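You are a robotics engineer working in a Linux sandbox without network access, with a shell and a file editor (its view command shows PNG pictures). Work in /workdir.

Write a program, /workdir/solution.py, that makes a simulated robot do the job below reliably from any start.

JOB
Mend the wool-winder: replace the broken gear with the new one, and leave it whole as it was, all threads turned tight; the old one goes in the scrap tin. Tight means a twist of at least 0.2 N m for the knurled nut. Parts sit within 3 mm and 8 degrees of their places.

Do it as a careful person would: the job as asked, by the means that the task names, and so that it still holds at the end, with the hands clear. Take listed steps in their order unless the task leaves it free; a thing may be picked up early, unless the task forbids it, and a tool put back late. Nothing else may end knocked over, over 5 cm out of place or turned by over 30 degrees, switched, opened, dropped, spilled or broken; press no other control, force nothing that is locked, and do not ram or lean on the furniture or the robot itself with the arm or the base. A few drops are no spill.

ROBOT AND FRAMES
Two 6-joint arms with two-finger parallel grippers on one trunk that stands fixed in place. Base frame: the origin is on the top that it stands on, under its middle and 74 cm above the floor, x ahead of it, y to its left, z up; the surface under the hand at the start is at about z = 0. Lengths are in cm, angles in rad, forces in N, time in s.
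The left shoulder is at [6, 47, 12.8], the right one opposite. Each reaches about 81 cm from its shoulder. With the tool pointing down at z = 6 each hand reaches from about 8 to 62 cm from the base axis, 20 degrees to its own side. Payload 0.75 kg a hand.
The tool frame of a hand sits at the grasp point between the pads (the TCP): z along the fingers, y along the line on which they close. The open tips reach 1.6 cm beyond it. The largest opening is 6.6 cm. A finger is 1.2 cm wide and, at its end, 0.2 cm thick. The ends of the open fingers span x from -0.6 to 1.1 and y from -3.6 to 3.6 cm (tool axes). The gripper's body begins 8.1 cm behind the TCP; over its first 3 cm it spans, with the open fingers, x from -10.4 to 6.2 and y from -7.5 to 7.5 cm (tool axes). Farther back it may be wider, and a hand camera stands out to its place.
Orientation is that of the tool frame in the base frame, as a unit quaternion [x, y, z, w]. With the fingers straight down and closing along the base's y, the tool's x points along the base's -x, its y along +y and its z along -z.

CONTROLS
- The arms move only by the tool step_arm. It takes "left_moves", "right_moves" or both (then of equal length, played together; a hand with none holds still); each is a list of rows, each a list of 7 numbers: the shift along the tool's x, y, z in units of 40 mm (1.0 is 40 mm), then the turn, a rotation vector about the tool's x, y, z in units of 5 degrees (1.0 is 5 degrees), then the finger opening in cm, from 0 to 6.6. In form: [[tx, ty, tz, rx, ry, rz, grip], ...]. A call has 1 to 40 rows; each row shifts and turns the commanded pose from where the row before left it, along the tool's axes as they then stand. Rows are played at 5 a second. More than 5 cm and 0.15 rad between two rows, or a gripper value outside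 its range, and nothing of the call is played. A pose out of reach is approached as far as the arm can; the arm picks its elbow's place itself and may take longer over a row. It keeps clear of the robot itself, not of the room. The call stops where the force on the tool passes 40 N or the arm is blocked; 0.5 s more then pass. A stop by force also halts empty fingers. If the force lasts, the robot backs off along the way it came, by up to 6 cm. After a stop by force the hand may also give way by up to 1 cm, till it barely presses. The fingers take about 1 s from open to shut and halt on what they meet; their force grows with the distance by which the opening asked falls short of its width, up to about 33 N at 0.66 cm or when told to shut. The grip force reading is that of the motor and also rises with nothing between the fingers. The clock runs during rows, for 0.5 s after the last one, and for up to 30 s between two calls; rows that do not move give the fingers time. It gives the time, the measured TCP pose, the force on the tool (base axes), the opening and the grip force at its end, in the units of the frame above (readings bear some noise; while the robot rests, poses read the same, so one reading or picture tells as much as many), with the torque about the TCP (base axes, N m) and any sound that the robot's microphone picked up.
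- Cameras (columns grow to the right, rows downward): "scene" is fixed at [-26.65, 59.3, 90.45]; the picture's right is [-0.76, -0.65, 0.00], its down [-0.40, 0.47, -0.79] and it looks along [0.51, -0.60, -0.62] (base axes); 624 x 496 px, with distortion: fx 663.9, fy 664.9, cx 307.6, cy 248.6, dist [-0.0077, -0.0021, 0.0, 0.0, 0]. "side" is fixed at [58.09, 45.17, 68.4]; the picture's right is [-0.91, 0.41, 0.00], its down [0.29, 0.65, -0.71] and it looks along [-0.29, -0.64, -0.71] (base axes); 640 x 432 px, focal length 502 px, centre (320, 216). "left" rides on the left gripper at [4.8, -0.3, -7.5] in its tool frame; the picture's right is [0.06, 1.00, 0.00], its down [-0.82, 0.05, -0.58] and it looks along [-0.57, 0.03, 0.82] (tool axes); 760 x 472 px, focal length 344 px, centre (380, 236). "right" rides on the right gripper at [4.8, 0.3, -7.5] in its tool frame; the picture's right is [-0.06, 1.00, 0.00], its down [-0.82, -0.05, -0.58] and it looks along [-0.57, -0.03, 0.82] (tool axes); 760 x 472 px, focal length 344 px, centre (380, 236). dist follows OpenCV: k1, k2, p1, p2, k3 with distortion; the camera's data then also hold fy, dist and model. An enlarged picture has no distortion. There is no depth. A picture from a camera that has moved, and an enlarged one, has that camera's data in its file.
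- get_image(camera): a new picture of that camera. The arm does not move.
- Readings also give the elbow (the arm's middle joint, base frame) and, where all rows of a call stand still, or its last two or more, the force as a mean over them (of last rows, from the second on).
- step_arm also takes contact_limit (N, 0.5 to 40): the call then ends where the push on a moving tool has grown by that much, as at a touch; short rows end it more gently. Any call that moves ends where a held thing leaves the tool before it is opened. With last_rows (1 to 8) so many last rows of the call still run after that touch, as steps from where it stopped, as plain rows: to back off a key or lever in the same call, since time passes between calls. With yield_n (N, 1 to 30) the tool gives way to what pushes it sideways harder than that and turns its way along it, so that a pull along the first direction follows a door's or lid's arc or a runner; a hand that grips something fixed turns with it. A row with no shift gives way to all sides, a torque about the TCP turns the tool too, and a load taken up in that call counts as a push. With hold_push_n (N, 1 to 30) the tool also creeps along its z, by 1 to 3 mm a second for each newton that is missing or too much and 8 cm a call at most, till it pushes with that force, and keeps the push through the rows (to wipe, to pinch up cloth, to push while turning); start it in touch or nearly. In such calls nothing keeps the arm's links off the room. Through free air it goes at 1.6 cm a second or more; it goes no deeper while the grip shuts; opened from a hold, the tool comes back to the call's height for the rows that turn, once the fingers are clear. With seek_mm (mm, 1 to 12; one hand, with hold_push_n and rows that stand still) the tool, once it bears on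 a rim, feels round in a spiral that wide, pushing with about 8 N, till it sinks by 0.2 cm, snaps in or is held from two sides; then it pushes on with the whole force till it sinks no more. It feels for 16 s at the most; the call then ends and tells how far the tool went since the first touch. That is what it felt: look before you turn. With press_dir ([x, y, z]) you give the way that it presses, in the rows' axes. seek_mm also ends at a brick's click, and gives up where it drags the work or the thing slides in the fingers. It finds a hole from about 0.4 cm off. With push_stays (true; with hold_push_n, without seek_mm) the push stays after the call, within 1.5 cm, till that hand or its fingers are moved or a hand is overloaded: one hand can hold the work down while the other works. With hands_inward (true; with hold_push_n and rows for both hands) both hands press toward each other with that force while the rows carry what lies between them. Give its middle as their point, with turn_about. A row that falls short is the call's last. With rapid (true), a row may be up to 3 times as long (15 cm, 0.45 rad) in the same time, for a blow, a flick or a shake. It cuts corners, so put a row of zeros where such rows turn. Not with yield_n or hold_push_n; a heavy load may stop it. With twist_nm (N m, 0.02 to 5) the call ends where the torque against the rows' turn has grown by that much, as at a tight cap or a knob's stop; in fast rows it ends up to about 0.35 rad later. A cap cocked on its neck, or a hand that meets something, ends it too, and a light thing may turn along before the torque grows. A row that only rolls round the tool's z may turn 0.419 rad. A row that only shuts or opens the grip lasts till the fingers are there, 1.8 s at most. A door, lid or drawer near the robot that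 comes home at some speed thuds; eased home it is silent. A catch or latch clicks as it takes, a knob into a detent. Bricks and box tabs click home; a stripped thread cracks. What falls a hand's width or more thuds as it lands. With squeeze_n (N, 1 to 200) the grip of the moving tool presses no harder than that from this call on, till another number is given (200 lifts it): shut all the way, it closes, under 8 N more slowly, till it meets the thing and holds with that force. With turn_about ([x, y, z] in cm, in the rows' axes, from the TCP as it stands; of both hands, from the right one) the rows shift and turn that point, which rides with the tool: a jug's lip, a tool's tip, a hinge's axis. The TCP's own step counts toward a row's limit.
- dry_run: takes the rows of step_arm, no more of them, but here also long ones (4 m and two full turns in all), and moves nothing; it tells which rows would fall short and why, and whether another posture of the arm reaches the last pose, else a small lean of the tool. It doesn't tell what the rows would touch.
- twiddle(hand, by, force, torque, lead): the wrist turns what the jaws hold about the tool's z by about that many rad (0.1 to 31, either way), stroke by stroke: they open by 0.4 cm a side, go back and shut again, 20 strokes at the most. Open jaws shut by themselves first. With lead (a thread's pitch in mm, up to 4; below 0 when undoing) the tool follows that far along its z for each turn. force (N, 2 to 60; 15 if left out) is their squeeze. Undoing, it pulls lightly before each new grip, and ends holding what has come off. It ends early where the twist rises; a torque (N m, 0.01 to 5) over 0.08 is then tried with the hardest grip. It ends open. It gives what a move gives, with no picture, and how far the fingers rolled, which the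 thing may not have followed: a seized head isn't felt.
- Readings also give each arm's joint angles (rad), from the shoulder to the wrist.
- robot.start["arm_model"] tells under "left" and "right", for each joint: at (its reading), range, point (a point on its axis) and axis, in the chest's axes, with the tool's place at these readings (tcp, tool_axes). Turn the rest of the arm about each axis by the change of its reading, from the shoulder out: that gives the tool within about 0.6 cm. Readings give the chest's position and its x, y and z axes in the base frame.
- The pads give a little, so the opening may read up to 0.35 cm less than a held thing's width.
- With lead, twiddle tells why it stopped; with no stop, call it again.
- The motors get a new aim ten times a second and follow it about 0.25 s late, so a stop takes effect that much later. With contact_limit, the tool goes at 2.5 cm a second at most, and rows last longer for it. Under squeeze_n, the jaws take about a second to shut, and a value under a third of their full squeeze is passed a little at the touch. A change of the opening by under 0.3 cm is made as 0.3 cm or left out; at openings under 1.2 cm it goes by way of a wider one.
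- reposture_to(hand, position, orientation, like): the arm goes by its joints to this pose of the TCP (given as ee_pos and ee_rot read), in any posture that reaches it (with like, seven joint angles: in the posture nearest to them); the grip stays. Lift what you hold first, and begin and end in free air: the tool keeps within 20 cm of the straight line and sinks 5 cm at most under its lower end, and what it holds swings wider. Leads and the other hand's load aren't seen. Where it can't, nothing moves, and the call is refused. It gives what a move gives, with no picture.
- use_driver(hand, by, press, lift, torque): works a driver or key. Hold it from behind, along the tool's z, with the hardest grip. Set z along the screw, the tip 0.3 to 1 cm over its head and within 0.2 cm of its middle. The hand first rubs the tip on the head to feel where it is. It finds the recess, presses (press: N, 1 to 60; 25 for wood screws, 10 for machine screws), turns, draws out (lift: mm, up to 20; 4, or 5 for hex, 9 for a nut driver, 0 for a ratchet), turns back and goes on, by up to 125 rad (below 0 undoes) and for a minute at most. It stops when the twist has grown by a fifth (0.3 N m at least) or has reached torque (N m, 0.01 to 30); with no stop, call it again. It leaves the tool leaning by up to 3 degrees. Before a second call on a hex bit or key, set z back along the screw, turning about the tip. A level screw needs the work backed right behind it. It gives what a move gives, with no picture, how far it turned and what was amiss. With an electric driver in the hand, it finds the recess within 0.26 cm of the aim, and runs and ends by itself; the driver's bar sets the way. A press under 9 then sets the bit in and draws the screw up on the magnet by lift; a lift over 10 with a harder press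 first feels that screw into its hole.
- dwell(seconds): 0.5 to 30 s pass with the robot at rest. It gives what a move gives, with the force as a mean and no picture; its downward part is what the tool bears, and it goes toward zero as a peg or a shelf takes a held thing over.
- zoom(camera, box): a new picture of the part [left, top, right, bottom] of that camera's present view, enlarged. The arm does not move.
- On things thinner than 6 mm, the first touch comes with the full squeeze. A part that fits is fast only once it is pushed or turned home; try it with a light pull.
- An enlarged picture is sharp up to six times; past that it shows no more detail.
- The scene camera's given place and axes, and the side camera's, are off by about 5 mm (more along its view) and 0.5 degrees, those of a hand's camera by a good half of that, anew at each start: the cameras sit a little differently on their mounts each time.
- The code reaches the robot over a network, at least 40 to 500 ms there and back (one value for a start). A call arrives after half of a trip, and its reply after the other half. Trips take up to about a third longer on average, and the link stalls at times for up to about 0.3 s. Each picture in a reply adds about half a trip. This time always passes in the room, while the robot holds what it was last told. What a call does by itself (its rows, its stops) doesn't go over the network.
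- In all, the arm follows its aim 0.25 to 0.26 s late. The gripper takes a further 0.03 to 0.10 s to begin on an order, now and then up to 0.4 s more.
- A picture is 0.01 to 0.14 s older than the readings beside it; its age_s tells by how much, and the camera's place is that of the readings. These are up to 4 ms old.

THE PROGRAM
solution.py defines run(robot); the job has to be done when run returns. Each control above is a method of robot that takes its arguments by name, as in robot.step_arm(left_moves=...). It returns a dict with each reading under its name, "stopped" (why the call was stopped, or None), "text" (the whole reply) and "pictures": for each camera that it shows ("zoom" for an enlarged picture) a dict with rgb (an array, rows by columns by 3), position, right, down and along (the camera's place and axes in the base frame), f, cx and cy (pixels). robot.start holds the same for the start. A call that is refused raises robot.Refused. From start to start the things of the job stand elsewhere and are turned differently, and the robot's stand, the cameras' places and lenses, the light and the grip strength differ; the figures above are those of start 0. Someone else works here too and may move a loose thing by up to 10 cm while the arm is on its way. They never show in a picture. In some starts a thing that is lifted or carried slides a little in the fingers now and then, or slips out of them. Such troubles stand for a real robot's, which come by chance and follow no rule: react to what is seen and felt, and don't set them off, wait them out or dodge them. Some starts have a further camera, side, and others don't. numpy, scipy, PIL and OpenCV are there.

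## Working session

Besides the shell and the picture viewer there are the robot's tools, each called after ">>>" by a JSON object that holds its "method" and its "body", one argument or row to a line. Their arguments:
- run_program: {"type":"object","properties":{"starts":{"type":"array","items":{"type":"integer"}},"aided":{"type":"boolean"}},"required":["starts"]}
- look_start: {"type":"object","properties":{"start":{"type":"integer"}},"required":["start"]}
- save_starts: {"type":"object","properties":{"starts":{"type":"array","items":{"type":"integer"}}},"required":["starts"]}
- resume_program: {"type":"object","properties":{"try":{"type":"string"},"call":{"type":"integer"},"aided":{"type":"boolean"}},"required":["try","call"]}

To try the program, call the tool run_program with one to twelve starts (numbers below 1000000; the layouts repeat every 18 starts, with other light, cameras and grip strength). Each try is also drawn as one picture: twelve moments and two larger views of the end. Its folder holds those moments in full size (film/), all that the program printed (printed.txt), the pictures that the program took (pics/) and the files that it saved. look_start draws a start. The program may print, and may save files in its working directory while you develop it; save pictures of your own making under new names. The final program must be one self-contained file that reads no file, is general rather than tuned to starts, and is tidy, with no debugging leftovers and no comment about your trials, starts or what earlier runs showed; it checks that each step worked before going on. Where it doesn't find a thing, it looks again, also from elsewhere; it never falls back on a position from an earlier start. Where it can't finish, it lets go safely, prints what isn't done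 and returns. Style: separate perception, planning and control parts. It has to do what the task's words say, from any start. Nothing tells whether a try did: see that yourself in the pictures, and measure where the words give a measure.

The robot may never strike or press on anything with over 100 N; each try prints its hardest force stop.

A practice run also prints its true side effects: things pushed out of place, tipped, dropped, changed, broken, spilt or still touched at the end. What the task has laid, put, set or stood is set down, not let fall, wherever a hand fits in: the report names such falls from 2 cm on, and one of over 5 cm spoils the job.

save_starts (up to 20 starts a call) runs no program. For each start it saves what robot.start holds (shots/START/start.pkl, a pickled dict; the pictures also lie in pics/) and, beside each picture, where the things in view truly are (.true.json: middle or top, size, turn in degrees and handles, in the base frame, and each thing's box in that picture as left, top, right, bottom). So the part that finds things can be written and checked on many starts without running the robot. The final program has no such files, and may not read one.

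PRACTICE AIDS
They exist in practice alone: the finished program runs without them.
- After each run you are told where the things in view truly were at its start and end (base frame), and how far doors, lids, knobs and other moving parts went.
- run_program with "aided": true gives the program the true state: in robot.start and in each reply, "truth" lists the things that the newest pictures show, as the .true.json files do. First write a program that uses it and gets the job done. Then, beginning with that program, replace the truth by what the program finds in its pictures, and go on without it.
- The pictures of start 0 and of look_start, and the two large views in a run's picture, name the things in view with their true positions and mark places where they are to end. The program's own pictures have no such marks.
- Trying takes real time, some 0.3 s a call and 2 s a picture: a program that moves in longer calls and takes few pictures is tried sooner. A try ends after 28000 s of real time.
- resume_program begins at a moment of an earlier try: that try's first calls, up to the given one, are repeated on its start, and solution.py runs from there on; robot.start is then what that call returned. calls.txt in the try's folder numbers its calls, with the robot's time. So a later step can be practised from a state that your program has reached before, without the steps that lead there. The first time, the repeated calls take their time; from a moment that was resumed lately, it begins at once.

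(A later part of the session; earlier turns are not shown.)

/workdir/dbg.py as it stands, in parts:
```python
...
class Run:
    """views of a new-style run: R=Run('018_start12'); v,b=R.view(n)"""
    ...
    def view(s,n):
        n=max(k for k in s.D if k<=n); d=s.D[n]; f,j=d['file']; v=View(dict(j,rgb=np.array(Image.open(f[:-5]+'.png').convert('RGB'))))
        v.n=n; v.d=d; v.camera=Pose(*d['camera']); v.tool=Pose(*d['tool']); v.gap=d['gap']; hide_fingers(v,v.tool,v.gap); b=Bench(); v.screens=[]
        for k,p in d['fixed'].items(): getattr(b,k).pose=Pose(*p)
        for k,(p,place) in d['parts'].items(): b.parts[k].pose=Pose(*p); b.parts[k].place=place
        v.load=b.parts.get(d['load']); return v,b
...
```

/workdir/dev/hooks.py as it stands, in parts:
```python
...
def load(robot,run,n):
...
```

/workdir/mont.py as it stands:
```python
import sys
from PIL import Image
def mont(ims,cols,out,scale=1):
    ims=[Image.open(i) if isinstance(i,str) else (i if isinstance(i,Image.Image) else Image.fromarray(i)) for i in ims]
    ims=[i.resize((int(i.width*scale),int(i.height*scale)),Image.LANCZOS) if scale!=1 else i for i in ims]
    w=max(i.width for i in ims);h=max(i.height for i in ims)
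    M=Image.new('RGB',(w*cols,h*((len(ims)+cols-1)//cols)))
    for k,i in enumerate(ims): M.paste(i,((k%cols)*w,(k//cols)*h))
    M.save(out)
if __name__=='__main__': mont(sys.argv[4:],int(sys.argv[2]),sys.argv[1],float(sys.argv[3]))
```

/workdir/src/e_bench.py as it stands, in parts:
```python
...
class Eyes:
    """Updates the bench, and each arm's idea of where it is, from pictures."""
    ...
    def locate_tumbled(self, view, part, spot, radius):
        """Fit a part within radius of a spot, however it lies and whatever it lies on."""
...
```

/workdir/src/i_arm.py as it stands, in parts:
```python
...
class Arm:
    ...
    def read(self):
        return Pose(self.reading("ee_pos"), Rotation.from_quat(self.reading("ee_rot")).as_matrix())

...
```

View /workdir/v/a.png

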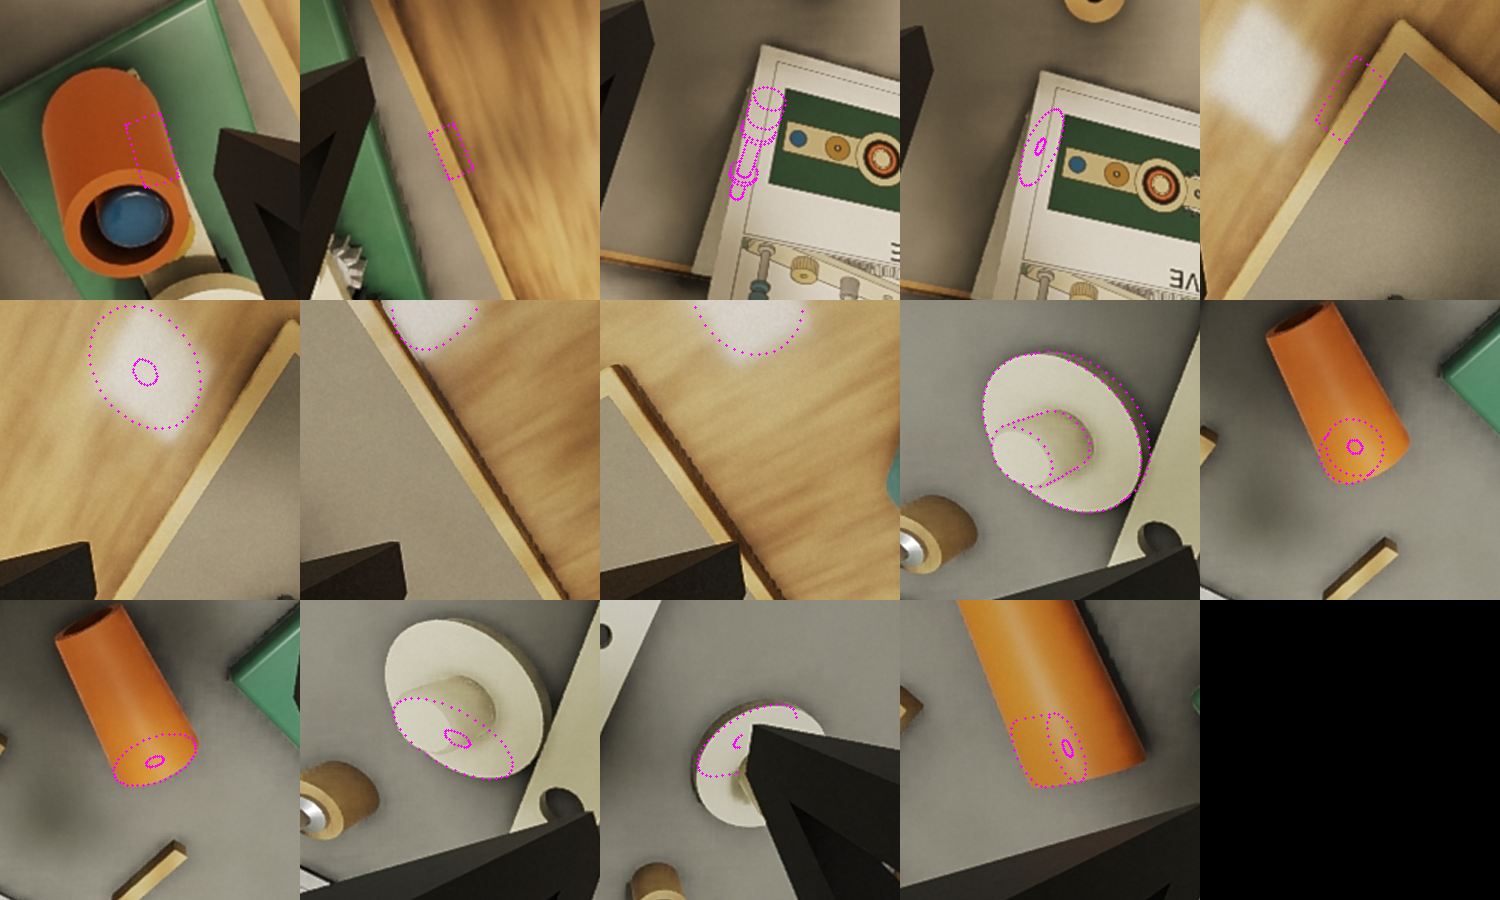

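```bash
cd /workdir && cat > t10.py <<'E'
exec(open('/workdir/dbg.py').read())
cv2.setNumThreads(1)
C=pickle.load(open('cases.pkl','rb')); RR={}
def one(i):
    run,nm,n0,n1,W,tilt=C[i]; R=RR.get(run) or RR.setdefault(run,Run(run))
    v,b=R.view(n1); p=b.parts[nm]; p.place=None; e=Eyes(None,[],b); true=b.base.pose(W)
    pose,q=e.locate_tumbled(v,p,p.pose(p.middle),3); return nm[-4:],round(LAST[0].evidence),round(q,2),i,round((pose(p.middle)-true)[2],1)
from multiprocessing import Pool
res=Pool(2).map(one,[i for i,c in enumerate(C) if c[1][-3:] in('nut','ear','ide') or c[1]!='bridge' and i%3==2],2)
for nm in set(r[0] for r in res): print(nm,*[' '.join(map(str,r[1:])) for r in sorted(res) if r[0]==nm][:6],sep=' | ')
print([r for r in res if r[2]<.5 or abs(r[4])>.4])
E
export OMP_NUM_THREADS=1 OPENBLAS_NUM_THREADS=1; time python3 t10.py
```

```text
able | 113 0.69 59 0.1 | 159 0.77 23 -0.0 | 178 0.8 71 0.1 | 219 0.86 74 0.2
 nut | 57 0.66 90 0.3 | 81 0.8 55 -0.0 | 85 0.8 103 0.1 | 85 0.87 78 -0.3 | 86 0.85 13 0.4 | 87 0.85 39 -0.1
rank | 138 0.74 65 0.1 | 176 0.81 47 0.2 | 183 0.83 11 -0.2 | 208 0.8 41 0.2 | 215 0.89 77 -0.0
cone | 252 0.97 86 0.1 | 368 0.98 2 0.1 | 368 0.98 101 -0.0 | 369 0.98 8 0.0 | 370 0.98 113 0.0
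uide | 117 0.67 3 0.1 | 133 0.68 4 -0.1 | 193 0.87 107 -0.1 | 194 0.88 119 0.1 | 202 0.9 64 -0.2 | 212 0.92 5 0.2
gear | 109 0.82 104 -0.0 | 113 0.83 83 -0.1 | 113 0.83 99 0.1 | 117 0.85 97 0.1 | 121 0.86 44 0.1 | 121 0.86 73 0.1
[]
real	1m9.760s
user	2m16.418s
sys	0m1.069s
```

```bash
cd /workdir && wc -l src/*.py && cat build.sh && ls
```

```text
   259 src/a_geom.py
   148 src/b_model.py
   298 src/c_view.py
    52 src/d_fingers.py
   350 src/e_bench.py
   133 src/g_chain.py
   431 src/h_plan.py
   261 src/i_arm.py
   285 src/j_skills.py
   137 src/z_job.py
  2354 total
#!/bin/bash
cd /workdir
if [ -n "$1" ]; then cat src/[a-z]_*.py dev/hooks.py "$1" > solution.py; else cat src/[a-z]_*.py > solution.py; fi
python3 -m py_compile solution.py
__pycache__
build.sh
cal.json
cal.py
cal2.py
cases.pkl
dbg.py
dev
ed.py
ed1.py
ed2.py
ed3.py
ed4.py
ed5.py
ed6.py
ed7.py
ed8.py
ed9.py
ev.sh
lg.sh
mkcases.py
mont.py
old
pics
q.py
runs
shots
solution.py
src
src_bak_021
src_bak_027
src_bak_030
start0
sub.py
t1.py
t10.py
t2.py
t3.py
t3a.txt
t3b.txt
t4.py
t5.py
t6.py
t7.py
t8.py
t9.py
v
```

```bash
cd /workdir && cat src/e_bench.py
```

```text
# ======================================================================================
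# Perception: keeping track of the things on the bench
# ======================================================================================

LAST=[]
RESTING, LEANING = 0.015, 0.25       # how far a guess at a fallen part's tilt may be off


class Trouble(Exception):
    """A step went wrong in a way that another attempt may put right."""


class Lost(Trouble):
    """A thing has to be looked for."""

    def __init__(self, thing):
        super().__init__("a thing is not where it was")
        self.thing = thing


def level(motion, about):
    """The part of a motion that shifts a point sideways and turns about the vertical."""
    return Pose().turned(motion.yaw * UP, about).shifted((motion(about) - about) * (1, 1, 0))


class Bench:
    """Where everything is believed to be."""

    def __init__(self):
        self.base = Body(base_solids(), flat(35, 0, 0))
        self.board = Ground(BOARD, flat(45, 0, 0, -np.pi / 2))
        self.rails = Body(RAILS, self.board.pose)
        self.leaflet = Body(LEAFLET, self.board.pose @ LEAFLET_AT)
        self.holder = Body(HOLDER, self.board.pose @ flat(*HOLDER_AT, BOARD_Z))
        self.tin = Body(tin_solids(), self.board.pose @ flat(*TIN_AT, BOARD_Z))
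        self.parts = make_parts()
        for part in self.parts.values():
            part.pose = self.base.pose @ part.seat
        self.parts["new gear"].place = None
        self.mesh_votes = 0j
        self.reserved = {}                # for some parts, the room on the board that is kept for them

    def winder(self):
        return [self.base] + [part for part in self.parts.values() if part.place == "seat"]

    def loose(self):
        return [part for part in self.parts.values() if part.place in ("board", "astray", "tin")]

    def things(self, *but):
        parts = [part for part in self.parts.values() if part.place not in (None, "hand")]
        return [t for t in [self.base, self.rails, self.leaflet, self.holder, self.tin] + parts if t not in but]

    def obstacles(self, *but):
        return self.things(*but) + [self.board]

    def move(self, bodies, motion):
        for body in bodies:
            body.pose = motion @ body.pose

    def height(self, part):
        """How far a part is above its seat."""
        return part.pose.p[2] - part.seat.p[2]

    def is_home(self, part):
        return part.fast if part.fit == "push" else self.height(part) < part.rest + 0.3

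    def sockets(self, part):
        """The places that a part fits into, each with its foot, its radius and its depth."""
        sockets = [("seat", self.base.pose @ part.seat, 0.8, part.entry)]
        sockets += [("holder", self.holder.pose.shifted(HOLDER_SEAT * UP), 0.8, 2.0)] * (part.name == "guide")
        return sockets + [("tin", self.tin.pose.shifted(TIN_FLOOR * UP), 3.2, 1.0)] * (part.name == "broken gear")

    def socket(self, part, rise):
        """The seat, holder or tin that a part is in, or at most rise above; otherwise None."""
        for place, foot, radius, depth in self.sockets(part):
            offset = part.pose.p - foot.p
            askew = part.pose.lean > 0.25 or part.sides == 1 and abs(wrap(part.pose.yaw - foot.yaw)) > 0.1 * np.pi
            if np.hypot(*offset[:2]) < radius and -1.0 < offset[2] < depth + rise and (place == "tin" or not askew):
                return place
        return None

    def whereabouts(self, part):
        """The place of a part that has been found."""
        on_board = np.all(np.abs(self.board.pose.inv()(part.pose.p) - BOARD_Z * UP) < (36, 26, 0.55))
        has_room = room([part.at(flat(*part.pose.p[:2], BOARD_Z, part.pose.yaw))], self.things(part), 0.0) > -0.25
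        stands = on_board and has_room and part.pose.lean < 0.15 and part.rights is not None
        return self.socket(part, 0.3) or ("board" if stands else "astray")

    def could_prop(self, part):
        """Whether a lost part is near enough to another thing, or to the board's edge, to lean on it."""
        out = np.max(np.abs(self.board.pose.inv()(part.skin())[:, :2]) - (36, 26), 1)
        return out.min() < 1.5 and out.max() > -1.5 or apart([part], self.things(), 1.0) < 0.8

    def let_rest(self, part):
        """Take the error out of a loose part's height, by letting it rest on what is under it."""
        if part.place == "board":
            part.pose = flat(*part.pose.p[:2], BOARD_Z, part.pose.yaw)
        elif part.place == "astray":
            poses = (part.pose.shifted(rise * UP) for rise in np.arange(-0.6, 0.61, 0.05))
            part.pose = next((pose for pose in poses if room([part.at(pose)], self.obstacles(part), 1) > -0.05), part.pose)

    def mesh(self):
        """The turn, in the winder's frame, at which the idler's teeth fit between those of its neighbours."""
        return np.angle(self.mesh_votes) / IDLER_TEETH.count


class Eyes:
    """Updates the bench, and each arm's idea of where it is, from pictures."""

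    def __init__(self, link, arms, bench):
        self.link, self.arms, self.bench = link, arms, bench

    def fixed_views(self):
        for camera in ("scene", "side"):
            if camera in self.link.robot.start["pictures"]:
                yield View(self.link.call("get_image", camera=camera)["pictures"][camera])

    def survey(self):
        """Find the winder and the board with a fixed camera, and get a first idea of where the new gear lies."""
        bench, gear, slack = self.bench, self.bench.parts["new gear"], (1.5, 1.5, 0.01, 0.002, 0.002, 0.1)
        board = [bench.board, bench.rails, bench.leaflet, bench.holder]
        for view in self.fixed_views():
            fit = search(view, bench.winder(), [], 35, circle(36), 1.0, slack)
            if fit.quality < 0.45:
                continue
            bench.move(bench.winder(), fit.motion)
            fit = search(view, board, bench.winder(), 30, np.radians(np.arange(-45, 46, 3)), 1.5, slack)
            if fit.quality < 0.3:
                continue
            bench.move(board + [bench.tin], fit.motion)
            gear.pose = bench.board.pose @ flat(0, -12, BOARD_Z)
            bench.move([gear], search(view, [gear], bench.things(), 40, [0.0], 0.6, slack).motion)
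            return
        raise Trouble("no fixed camera shows the winder on its board")

    def look(self, arm):
        """A picture from a hand's camera. What the hand holds is measured in it."""
        view = arm.look()
        view.screens = [hand_at(other.pose, other.gap) for other in self.arms if other is not arm]
        if arm.load:
            self.measure_load(arm, view)
            view.screens.append(arm.load.at(view.tool @ arm.hold))
        return view

    def measure_load(self, arm, view):
        """See how a part lies in the fingers. It may have slid in them, or have pivoted between their tips."""
        part, in_tool = arm.load, copy.copy(view)
        in_tool.camera = arm.mount

        def fit_from(hold, slack, reaches):
            fit = fit_outline(in_tool, [part.at(hold)], [], slack, PINCH, reaches, behind="any")
            return fit.quality, fit.motion @ hold

        quality, hold = fit_from(arm.first_hold, (0.25, 0.25, 0.25, 0.015, 0.03, 0.04), NARROW)
        for tilt, drop in ((0, 0), (0.1, 0), (-0.1, 0), (0, 0.7), (0.25, 0), (-0.25, 0), (0.45, 0), (-0.45, 0)):
            if quality > 0.75:
                break
            guess = arm.first_hold.turned([0, tilt, 0], PINCH).shifted([0, 0, drop])
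            again = fit_from(guess, (0.5, 0.3, 0.6, 0.03, 0.08, 0.1), WIDE)
            if again[0] > quality + 0.08:
                quality, hold = again
        if quality < 0.3:
            raise Trouble(f"the {part.name} does not lie in the hand as it should")
        if np.linalg.norm(hold.p - arm.first_hold.p) > 0.4:
            arm.first_hold = hold
        part.pose = view.tool @ hold
        self.find_teeth(view, part, [])
        arm.hold = view.tool.inv() @ part.pose

    def find_teeth(self, view, part, others):
        if part.teeth:
            phase, clarity = tooth_phase(view, part.pose, part.teeth, others)
            if clarity > 0.03:
                part.pose = part.pose @ flat(0, 0, 0, phase)

    def fix(self, arm, view):
        """Correct the arm's idea of its pose by where the picture shows the winder, unless that has slid."""
        bench, winder = self.bench, self.bench.winder()
        others, pivot, doubt = bench.things(*winder) + view.screens, view.tool(PINCH), arm.doubt()
        slack = np.repeat([doubt, doubt / 30], 3)
        fit = fit_outline(view, winder, others, slack, pivot, NARROW if doubt < 0.3 else WIDE)
        for rock in (0.03, -0.03) if fit.count < 200 and fit.share < 0.9 else ():
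            start = fit.motion @ Pose().turned(rock * bench.base.pose.R[:, 0], bench.base.pose(BASE_TOP * UP))
            again = fit_outline(view, moved(winder, start), others, slack, pivot, NARROW)
            again.motion = again.motion @ start
            fit = again if again.quality > fit.quality + 0.1 else fit
        if fit.share < 0.85:
            again = fit_outline(view, winder, others, np.maximum(slack, (1, 1, 0.4, 0.015, 0.015, 0.06)), pivot, WIDEST)
            fit = again if again.quality > fit.quality + 0.03 else fit
        if fit.share < 0.7:
            again = search(view, winder, others, 12, np.radians(np.arange(-24, 25, 6)), 0.6, (1, 1, 1, 0.06, 0.06, 0.1))
            fit = again if again.quality > fit.quality + 0.05 else fit
        if fit.quality < 0.4 or fit.count < 40:
            raise Trouble("the winder is not to be seen")
        if arm.fixed_at and (fit.motion.lean > 0.07 or abs(fit.motion(pivot)[2] - pivot[2]) > 1.2):
            raise Trouble("the winder does not stand as it should")
        shift = level(fit.motion, pivot)
        slid = max(np.linalg.norm(shift(pivot) - pivot), 20 * abs(shift.yaw))
        if slid < 0.2 + 1.5 * doubt:
            shift, slid = Pose(), 0.0
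        bench.move(winder, shift)
        arm.correct(view, shift @ fit.motion.inv(), sure=fit.share > 0.82 and fit.count > 200)
        if slid > 3:
            raise Trouble("the winder has moved")
        if bench.parts["bridge"].place == "seat":
            self.allow_for_play(arm, view)

    def allow_for_play(self, arm, view):
        """The bridge may sit a little off its middle, so the rest of the winder and the bridge are fitted apart."""
        bench, bridge, pivot = self.bench, self.bench.parts["bridge"], view.tool(PINCH)
        rest = [body for body in bench.winder() if body is not bridge]
        fit = fit_outline(view, rest, bench.things(*rest) + view.screens, (0.08, 0.08, 0.04, 0.002, 0.002, 0.005), pivot,
                          NARROW[1:])
        if fit.quality > 0.5:
            arm.correct(view, fit.motion.inv(), sure=False)
        centred = bridge.at(bench.base.pose @ bridge.seat.shifted(bench.height(bridge) * UP))
        fit = fit_outline(view, [centred], bench.things(bridge) + view.screens, (0.08, 0.08, 0.01, 0.001, 0.001, 0.005),
                          centred.pose.p, NARROW[1:])
        if fit.quality > 0.7:
            bridge.pose = level(fit.motion, centred.pose.p) @ centred.pose

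    def locate(self, view, thing, radius=11):
        """Fit a thing that lies as expected, at its pose or within radius of it. Gives the pose and the fit's quality."""
        astray, middle = getattr(thing, "place", None) == "astray", thing.pose(thing.middle)
        others = self.bench.things(thing) + view.screens
        slack = (0.5, 0.5, 0.3, 0.05, 0.05, 0.08) if astray else (0.6, 0.6, 0.3, 0.01, 0.01, 0.05)
        fit = fit_outline(view, [thing], others, slack, middle, NARROW)
        if fit.quality < 0.7:
            is_round = getattr(thing, "sides", 1) > 1 or thing is self.bench.holder
            turns = [0.0] if is_round or astray else circle(36)
            again = search(view, [thing], others, 1.5 if astray else radius, turns, 0.5, slack)
            fit = again if again.quality > fit.quality + 0.05 else fit
        if fit.quality < 0.8 and getattr(thing, "teeth", None):
            again = fit_after(view, [thing], others, fit.motion, (0.4, 0.4, 0.4, 0.15, 0.15, 0.01), 0.2)
            fit = again if again.quality > fit.quality + 0.1 else fit
        return fit.motion @ thing.pose, fit.quality

    def locate_tumbled(self, view, part, spot, radius):
        """Fit a part within radius of a spot, however it lies and whatever it lies on."""
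        bench, eye = self.bench, view.camera.p
        loose, obstacles, others = part.at(Pose()), bench.obstacles(part), bench.things(part) + view.screens

        def fitted(pose, rise, tilt, step=0.5):
            return fit_after(view, [loose], others, pose, (1.0, 1.0, rise, tilt, tilt, 0.15), step)

        def landed(pose, back, step):
            """The pose, slid along the line of sight from back nearer to the camera until it meets something."""
            poses = [pose.shifted(shift * unit(eye - pose(part.middle))) for shift in np.arange(back, -2.0, -step)]
            return next((pose for pose in poses if room([part.at(pose)], obstacles, step) < step / 2), poses[-1])

        def worth(fit, tilt):
            """A fit's evidence, less if the part would have to be propped up, and none if it cannot lie so."""
            found = part.at(fit.motion)
            if bench.socket(found, 0.3):
                return fit.evidence
            if (room([found], obstacles, 1.0) > 0.6 or room([found], bench.obstacles(*bench.loose()), 0.0) < -0.45
                    or any(thing.nearest(found.pose([found.middle]), 0.3) < 0.3 for thing in bench.loose())):
                return 0.0
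            raised = room([found], [bench.board], 1.0) > 0.5
            return fit.evidence * (1.0 if tilt == RESTING else 0.8 * bench.could_prop(found)) * (1 - 0.1 * raised)

        under = eye + (spot - eye) * (BOARD_Z + 1 - eye[2]) / (spot[2] - eye[2])
        headings = [flat(*under[:2], BOARD_Z, turn) for turn in circle(max(16, int(6 * part.radius)))]
        groups = [[heading @ lying(part, rot(turn)) for heading in headings] for turn in part.rests + part.tumbles]
        guesses = [(part.pose, LEANING)] + [(foot, RESTING) for _, foot, _, _ in bench.sockets(part)]
        for k, poses in enumerate(sweep(view, [loose], others, radius, groups, 0.5)):
            poses += [landed(pose, 7.0, 0.5) for pose in poses if apart([part.at(pose)], others, 0.5) < 0.5]
            guesses += itertools.product(poses, (RESTING, LEANING)[k >= len(part.rests):])
        fits = [(fitted(pose, 0.4 + 2 * tilt, tilt), tilt) for pose, tilt in guesses]
        fits = sorted(fits, key=lambda pair: -pair[0].evidence * (1 - pair[1]))[:10]
        fits += [(fitted(landed(fit.motion, 2.0, 0.2), 0.08, tilt, 0.3), tilt) for fit, tilt in fits]
        fits = [(fitted(fit.motion, 0.08, tilt, 0.3), tilt) for fit, tilt in fits[:10]] + fits[10:]
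        best, tilt = max(fits, key=lambda pair: worth(*pair))
        LAST[:]=[best,worth(best,tilt)]
        return best.motion, best.quality * (worth(best, tilt) > 0)

    def find(self, view, thing, spot, radius):
        """Look for a thing within radius of a spot. Tells whether it is there."""
        if isinstance(thing, Part):
            pose, quality = self.locate_tumbled(view, thing, spot, radius)
        else:
            thing.pose = flat(*spot[:2], BOARD_Z, thing.pose.yaw)
            pose, quality = self.locate(view, thing, radius)
        if quality > 0.5:
            thing.pose = pose
        return quality > 0.5

    def shows(self, view, points, but):
        """Which of the points are in plain view."""
        sight = points - view.camera.p
        depth = cast(self.bench.things(but) + view.screens, view.camera.p, unit(sight))[0]
        return view.sees(view.pixels(points), 15) & (depth > np.linalg.norm(sight, axis=1) - 3.5)

    def review_around(self, arm, view, spot, but):
        """Measure anew the things near a spot."""
        bench = self.bench
        if bench.base.nearest(spot[None], 6) < 6:
            with contextlib.suppress(Trouble):
                self.fix(arm, view)
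        for thing in bench.things(but, bench.leaflet, *bench.winder()):
            if thing.nearest(spot[None], 8) < 8:
                fit = fit_after(view, [thing], bench.things(thing) + view.screens, Pose(),
                                (0.6, 0.6, 0.05, 0.003, 0.003, 0.02), 0.3)
                if fit.quality > 0.55:
                    bench.move([thing], level(fit.motion, thing.pose.p))

    def locate_on_seat(self, view, part):
        """Measure how high a part is on its seat, and how it is turned."""
        bench, others, best = self.bench, self.bench.things(part) + view.screens, Fit()
        for height in (bench.height(part), 0.0, 0.6, 1.2, 2.0):
            guess = part.at(flat(*bench.base.pose(part.seat.p + height * UP), part.pose.yaw))
            fit = fit_outline(view, [guess], others, (0.07, 0.07, 0.3, 0.005, 0.005, 0.1), guess.pose.p, NARROW)
            if fit.quality > best.quality + 0.05:
                best, pose = fit, fit.motion @ guess.pose
            if best.quality > 0.7:
                break
        if best.quality < 0.4:
            return False
        part.pose = pose
        self.find_teeth(view, part, others)
        return True

    def read_mesh(self, view):
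        bench = self.bench
        bench.mesh_votes /= 2
        for teeth in (LARGE_TEETH, SMALL_TEETH):
            others = bench.things(bench.base) + view.screens + [Body(hub_solids(teeth), bench.base.pose)]
            phase, clarity = tooth_phase(view, bench.base.pose, teeth, others)
            bench.mesh_votes -= clarity * np.exp(-1j * teeth.count * phase)

    def watch(self, arm, thing):
        """Look at a thing that the hand is close to. It is trouble if it is far from where it was expected."""
        view, before = self.look(arm), thing.pose
        if thing in self.bench.winder():
            self.fix(arm, view)
            if arm.load and arm.load.teeth:
                self.read_mesh(view)
            if thing is not self.bench.base and not self.locate_on_seat(view, thing):
                raise Trouble(f"the {thing.name} is not to be seen on its seat")
            return
        pose, quality = self.locate(view, thing)
        if quality < 0.45:
            raise Lost(thing)
        thing.pose = pose
        if isinstance(thing, Part):
            self.find_teeth(view, thing, self.bench.things(thing) + view.screens)
        if np.linalg.norm(pose.p - before.p) > 3 or angle_between(pose.R, before.R) > 0.2:
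            raise Trouble("a thing has been moved")
```

```bash
cd /workdir && cat src/j_skills.py
```

```text
# ======================================================================================
# Control: the skills of the two arms
# ======================================================================================

STROKE, NUT_GAP = 2.8, 3.6      # a stroke on a nut runs between these rolls of the wrist; the opening between strokes
TIGHT = 0.27                    # N m, with a margin for the noise of the reading
FEEL = [(0.0, 0.0)] * 2 + [radius * rot_z(angle)[:2, 0] for radius, first in ((0.12, 0.0), (0.22, 0.6))
                           for angle in first + circle(5) * 2]


class Hands:
    """Takes, carries, fits and turns the parts."""

    def __init__(self, robot):
        self.link, self.bench = Link(robot), Bench()
        self.arms = [Arm(self.link, "left"), Arm(self.link, "right")]
        self.eyes = Eyes(self.link, self.arms, self.bench)
        self.at_work = list(self.arms)

    def other(self, arm):
        return self.arms[arm is self.arms[0]]

    def fly(self, arm, goal, alone=True):
        """Go through free air to a pose, or to just above it. The other arm makes way first."""
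        other = self.other(arm)
        if alone:
            self.rest(other)
        if arm not in self.at_work:
            self.at_work.append(arm)
        arm.travel(plan_route(arm, goal, self.bench.obstacles() + [hand_at(other.pose, other.gap)]))

    def rest(self, arm):
        if arm in self.at_work:
            self.fly(arm, resting_pose(arm), alone=False)
            self.at_work.remove(arm)

    def line_up(self, arm, thing, goal, within=FINE):
        """Look at a thing and correct until the hand is at goal(), a pose that depends on what is seen."""
        for attempt in range(6):
            self.eyes.watch(arm, thing)
            miss = arm.miss(goal())
            if is_within(miss, within, 1.6 + 0.3 * attempt):
                return
            arm.settle(goal(), within if np.linalg.norm(miss[:3]) < 1.5 else ROUGH)
        raise Trouble("the hand does not come to rest where it should")

    def look_down_on(self, spot, height, sought):
        arm = nearer(self.arms, spot)
        arm.grip = arm.grip if arm.load else OPEN
        self.fly(arm, viewpoint(arm, spot, spot[2] + height))
        view = self.eyes.look(arm)
        self.eyes.review_around(arm, view, spot, sought)
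        return view

    def hunt(self, thing):
        """Look for a thing where it was last, and then further and further from there. A find is checked from near by."""
        bench, last, unseen = self.bench, thing.pose, search_area(self.bench)
        spot = start = np.array([*last(thing.middle)[:2], unseen[0, 2]])
        if isinstance(thing, Part):
            thing.place = None
        while len(unseen):
            view = self.look_down_on(spot, 14, thing)
            if self.eyes.find(view, thing, spot, 14):
                middle = thing.pose(thing.middle)
                if self.eyes.find(self.look_down_on(middle, 9, thing), thing, middle, max(3, thing.radius)):
                    if isinstance(thing, Part):
                        thing.place = bench.whereabouts(thing)
                    return
            thing.pose, distance = last, np.linalg.norm(unseen - spot, axis=1)
            unseen = unseen[(distance > 4) & ~((distance < 13) & self.eyes.shows(view, unseen, thing))]
            spot = next_spot(unseen, start)
        raise Trouble("a thing is nowhere to be seen")

    # ---- taking ----

    def reach_for(self, arm, part, grasp, gap):
        """Bring the open fingers round a part."""
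        def ready():
            tool = part.pose @ grasp
            return tool.shifted(grasp.depth(tool, part) * grasp.way_out(tool))

        arm.grasp, arm.grip = grasp, gap
        self.fly(arm, ready())
        self.line_up(arm, part, ready)
        goal = part.pose @ grasp
        out = grasp.way_out(goal)
        arm.slide(out @ arm.miss(goal)[:3], stride=0.9, line=goal, along=out)
        if out @ arm.miss(goal)[:3] < -0.35:
            raise Trouble(f"the fingers do not get round the {part.name}")
        self.eyes.watch(arm, part)
        arm.settle(part.pose @ grasp, (0.09, 0.2, 0.02), tries=4)

    def grip(self, arm, part):
        arm.set_grip(0.0, squeeze_n=part.squeeze)
        if not arm.holds():
            raise Trouble(f"the fingers have missed the {part.name}")

    def withdraw(self, arm, part):
        """Take the open fingers away from a part."""
        tool = arm.pose
        arm.slide(arm.grasp.depth(tool, part) + 0.1, stride=2.0, force=8, line=tool, along=arm.grasp.way_out(tool))

    def take(self, part, move):
        arm, screwed = move.arm, part.fit == "thread" and part.place == "seat"
        part.tried.append(part.pose.R @ move.grasp.R)
        if screwed:
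            self.loosen(arm, part)
        self.reach_for(arm, part, move.grasp, move.grasp.opening())
        hold, top = arm.pose.inv() @ part.pose, arm.pose.p[2] + rise_from(part)
        hold.p[1] -= hold(move.grasp([0.0, move.grasp.aside, 0.0]))[1]
        self.grip(arm, part)
        if move.hold:
            self.pull_off(arm, part, move.hold)
        elif screwed:
            self.lift_nut(arm, part)
        for way in (UP, move.grasp.way_out(arm.pose), UP):
            if arm.slide(max(top - arm.pose.p[2], 0.0), stride=0.7, force=8, along=way):
                break
            arm.wiggle(0.4, 0.03)
        else:
            raise Trouble(f"the {part.name} does not come free")
        if not arm.holds():
            raise Trouble(f"the {part.name} has stayed behind")
        arm.load, arm.hold, arm.first_hold, part.place = part, hold, hold, "hand"
        self.bench.reserved.pop(part, None)
        self.eyes.look(arm)
        part.tried.clear()
        if move.hold:
            self.rest(self.other(arm))

    def press_with_tips(self, arm, pose, force):
        """Come to a pose on the winder along the shut fingers, and press down there."""
        arm.grip = 0.0
        self.fly(arm, backed_off(pose, BACK_OFF).shifted(0.8 * UP), alone=False)
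        self.line_up(arm, self.bench.base, lambda: backed_off(pose, BACK_OFF / 2).shifted(0.8 * UP), ROUGH)
        self.line_up(arm, self.bench.base, lambda: pose.shifted(0.5 * UP), ROUGH)
        arm.slide(-2.5, stride=0.4, force=force, line=pose)

    def pull_off(self, arm, part, hold):
        """Pull a gripped part off its shaft while the other hand keeps the winder down."""
        helper = self.other(arm)
        self.press_with_tips(helper, hold, 20)
        popped = arm.slide(1.6, stride=0.2, force=30, sound="pop")
        part.fast = not popped or (arm.force[2] < -14 and "pop" not in self.link.sounds)
        if part.fast:
            arm.relax()
        helper.back_off()
        if part.fast:
            raise Trouble(f"the {part.name} does not come off")

    # ---- putting ----

    def put(self, arm, target):
        part = arm.load

        def tool(height, aside=(0.0, 0.0)):
            pose = target.pose.shifted([*aside, height])
            if part.teeth and target.place == "seat":
                now = np.clip(wrap((arm.pose @ arm.hold).yaw - pose.yaw), -0.1, 0.1)
                pose = pose @ flat(0, 0, 0, now + wrap(self.bench.mesh() - now, part.teeth.pitch))
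            return pose @ arm.hold.inv()

        if target.place == "tin":
            self.fly(arm, tool(9.0))
            self.eyes.watch(arm, target.anchor)
        self.fly(arm, tool(target.clear + 0.6))
        if target.entry:
            if target.clear > target.entry:
                self.line_up(arm, target.anchor, lambda: tool(target.clear + 0.5), ROUGH)
            self.insert(arm, target, tool)
        else:
            self.eyes.look(arm)
            arm.settle(tool(target.clear + 0.3), ROUGH, tries=3)
            arm.slide(tool(-1.2).p[2] - arm.pose.p[2], stride=0.4, line=tool(0.0))
            if self.height(arm, target) > 1.0:
                raise Trouble(f"something is in the way of the {part.name}")
        self.release(arm, target.place)

    def height(self, arm, target):
        return (arm.pose @ arm.hold).p[2] - target.pose.p[2]

    def insert(self, arm, target, tool):
        """Lower a part onto its pin or into its hole; where it catches, lift it and try a little to the side."""
        over = target.entry + 0.25
        for aside in FEEL:
            self.line_up(arm, target.anchor, lambda: tool(over, aside), EXACT)
            arm.slide(target.entry - 0.5 - self.height(arm, target), stride=0.4)
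            self.eyes.watch(arm, target.anchor)
            if self.height(arm, target) < target.entry - 0.22 and self.bring_home(arm, target):
                return
            if not arm.slide(over + 0.2 - self.height(arm, target), stride=0.5, force=8):
                break
        raise Trouble(f"the {arm.load.name} does not go in")

    def bring_home(self, arm, target):
        """Push a part that has entered all the way down, shaking it where it sticks."""
        part = arm.load
        for shake in (0.0, 0.3, 0.5, 0.7):
            if shake:
                arm.wiggle(shake, 0.1 if part.teeth else 0.02)
            arm.slide(-self.height(arm, target) - 0.8, stride=0.4, force=4 + 6 * shake, resume=shake > 0)
            self.eyes.watch(arm, target.anchor)
            if part.fit == "push" and self.height(arm, target) < 0.45:
                part.fast = arm.slide(-1.5, stride=0.2, force=32, resume=True, sound="snap")
                if part.fast:
                    return True
            elif self.height(arm, target) < 0.2:
                return True
        return False

    def release(self, arm, place):
        part = arm.load
        arm.relax()
        part.pose, part.place, arm.load = arm.pose @ arm.hold, place, None
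        arm.set_grip(arm.grasp.opening(place))
        self.withdraw(arm, part)
        if arm.grasp.regular:
            self.eyes.watch(arm, part)
        else:
            self.hunt(part)

    # ---- nuts ----

    def reach_for_stroke(self, arm, nut, roll):
        yaw = arm.chain.bearing(nut.pose.p) + roll
        self.reach_for(arm, nut, grasp_on(nut, yaw - nut.pose.yaw, 0.0), NUT_GAP)

    def swing_back(self, arm, nut, roll):
        """Let go, turn back, and bring the wrist's axis onto that of the nut, so that a stroke drags nothing."""
        arm.set_grip(NUT_GAP)
        arm.roll_to(roll)
        self.eyes.watch(arm, nut)
        arm.settle(nut.pose @ grasp_on(nut, yaw_and_lean(arm.pose)[0] - nut.pose.yaw, 0.0), (0.08, 0.15, 0.015), tries=4)

    def loosen(self, arm, nut):
        """Undo a nut until it no longer rises."""
        self.reach_for_stroke(arm, nut, -STROKE)
        for _ in range(9):
            last = self.bench.height(nut) > NUT_FREE - 0.1
            self.grip(arm, nut)
            arm.roll_to(STROKE)
            if last:
                break
            self.swing_back(arm, nut, -STROKE)
        arm.set_grip(NUT_GAP)
        self.withdraw(arm, nut)

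    def lift_nut(self, arm, nut):
        """Lift a gripped nut a little, and see that the winder does not come with it."""
        start, seated = arm.pose, nut.pose
        arm.slide(0.5, stride=0.25)
        nut.pose = seated.shifted(arm.pose.p - start.p)
        self.eyes.watch(arm, self.bench.base)
        if arm.pose.p[2] < start.p[2] + 0.22:
            nut.pose = seated
            raise Trouble(f"the {nut.name} is still on its thread")

    def tighten(self, nut):
        """Run a nut down, slowly towards the end, and then turn it tight."""
        arm = nearer(self.arms, nut.pose.p)
        self.reach_for_stroke(arm, nut, STROKE)
        for _ in range(12):
            self.grip(arm, nut)
            per_row = 0.41 if self.bench.height(nut) > 0.3 else 0.16
            if arm.roll_to(0.35 - STROKE, per_row, twist_nm=0.1) and self.turn_tight(arm):
                break
            self.swing_back(arm, nut, STROKE)
        else:
            raise Trouble(f"the {nut.name} does not get tight")
        arm.set_grip(NUT_GAP)
        self.withdraw(arm, nut)
        self.eyes.watch(arm, nut)
        if self.bench.height(nut) > 0.3:
            raise Trouble(f"the {nut.name} has jammed above the bridge")

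    def turn_tight(self, arm):
        """Turn on in small steps. Tells whether the twist has risen to what is asked for."""
        twists = [0.0]
        while len(twists) < 7 and np.mean(twists[-2:]) < TIGHT + 0.06:
            arm.roll_to(arm.roll - 0.05)
            twists.append(arm.twist)
        arm.relax()
        return np.mean(sorted(twists)[-2:]) > TIGHT
```

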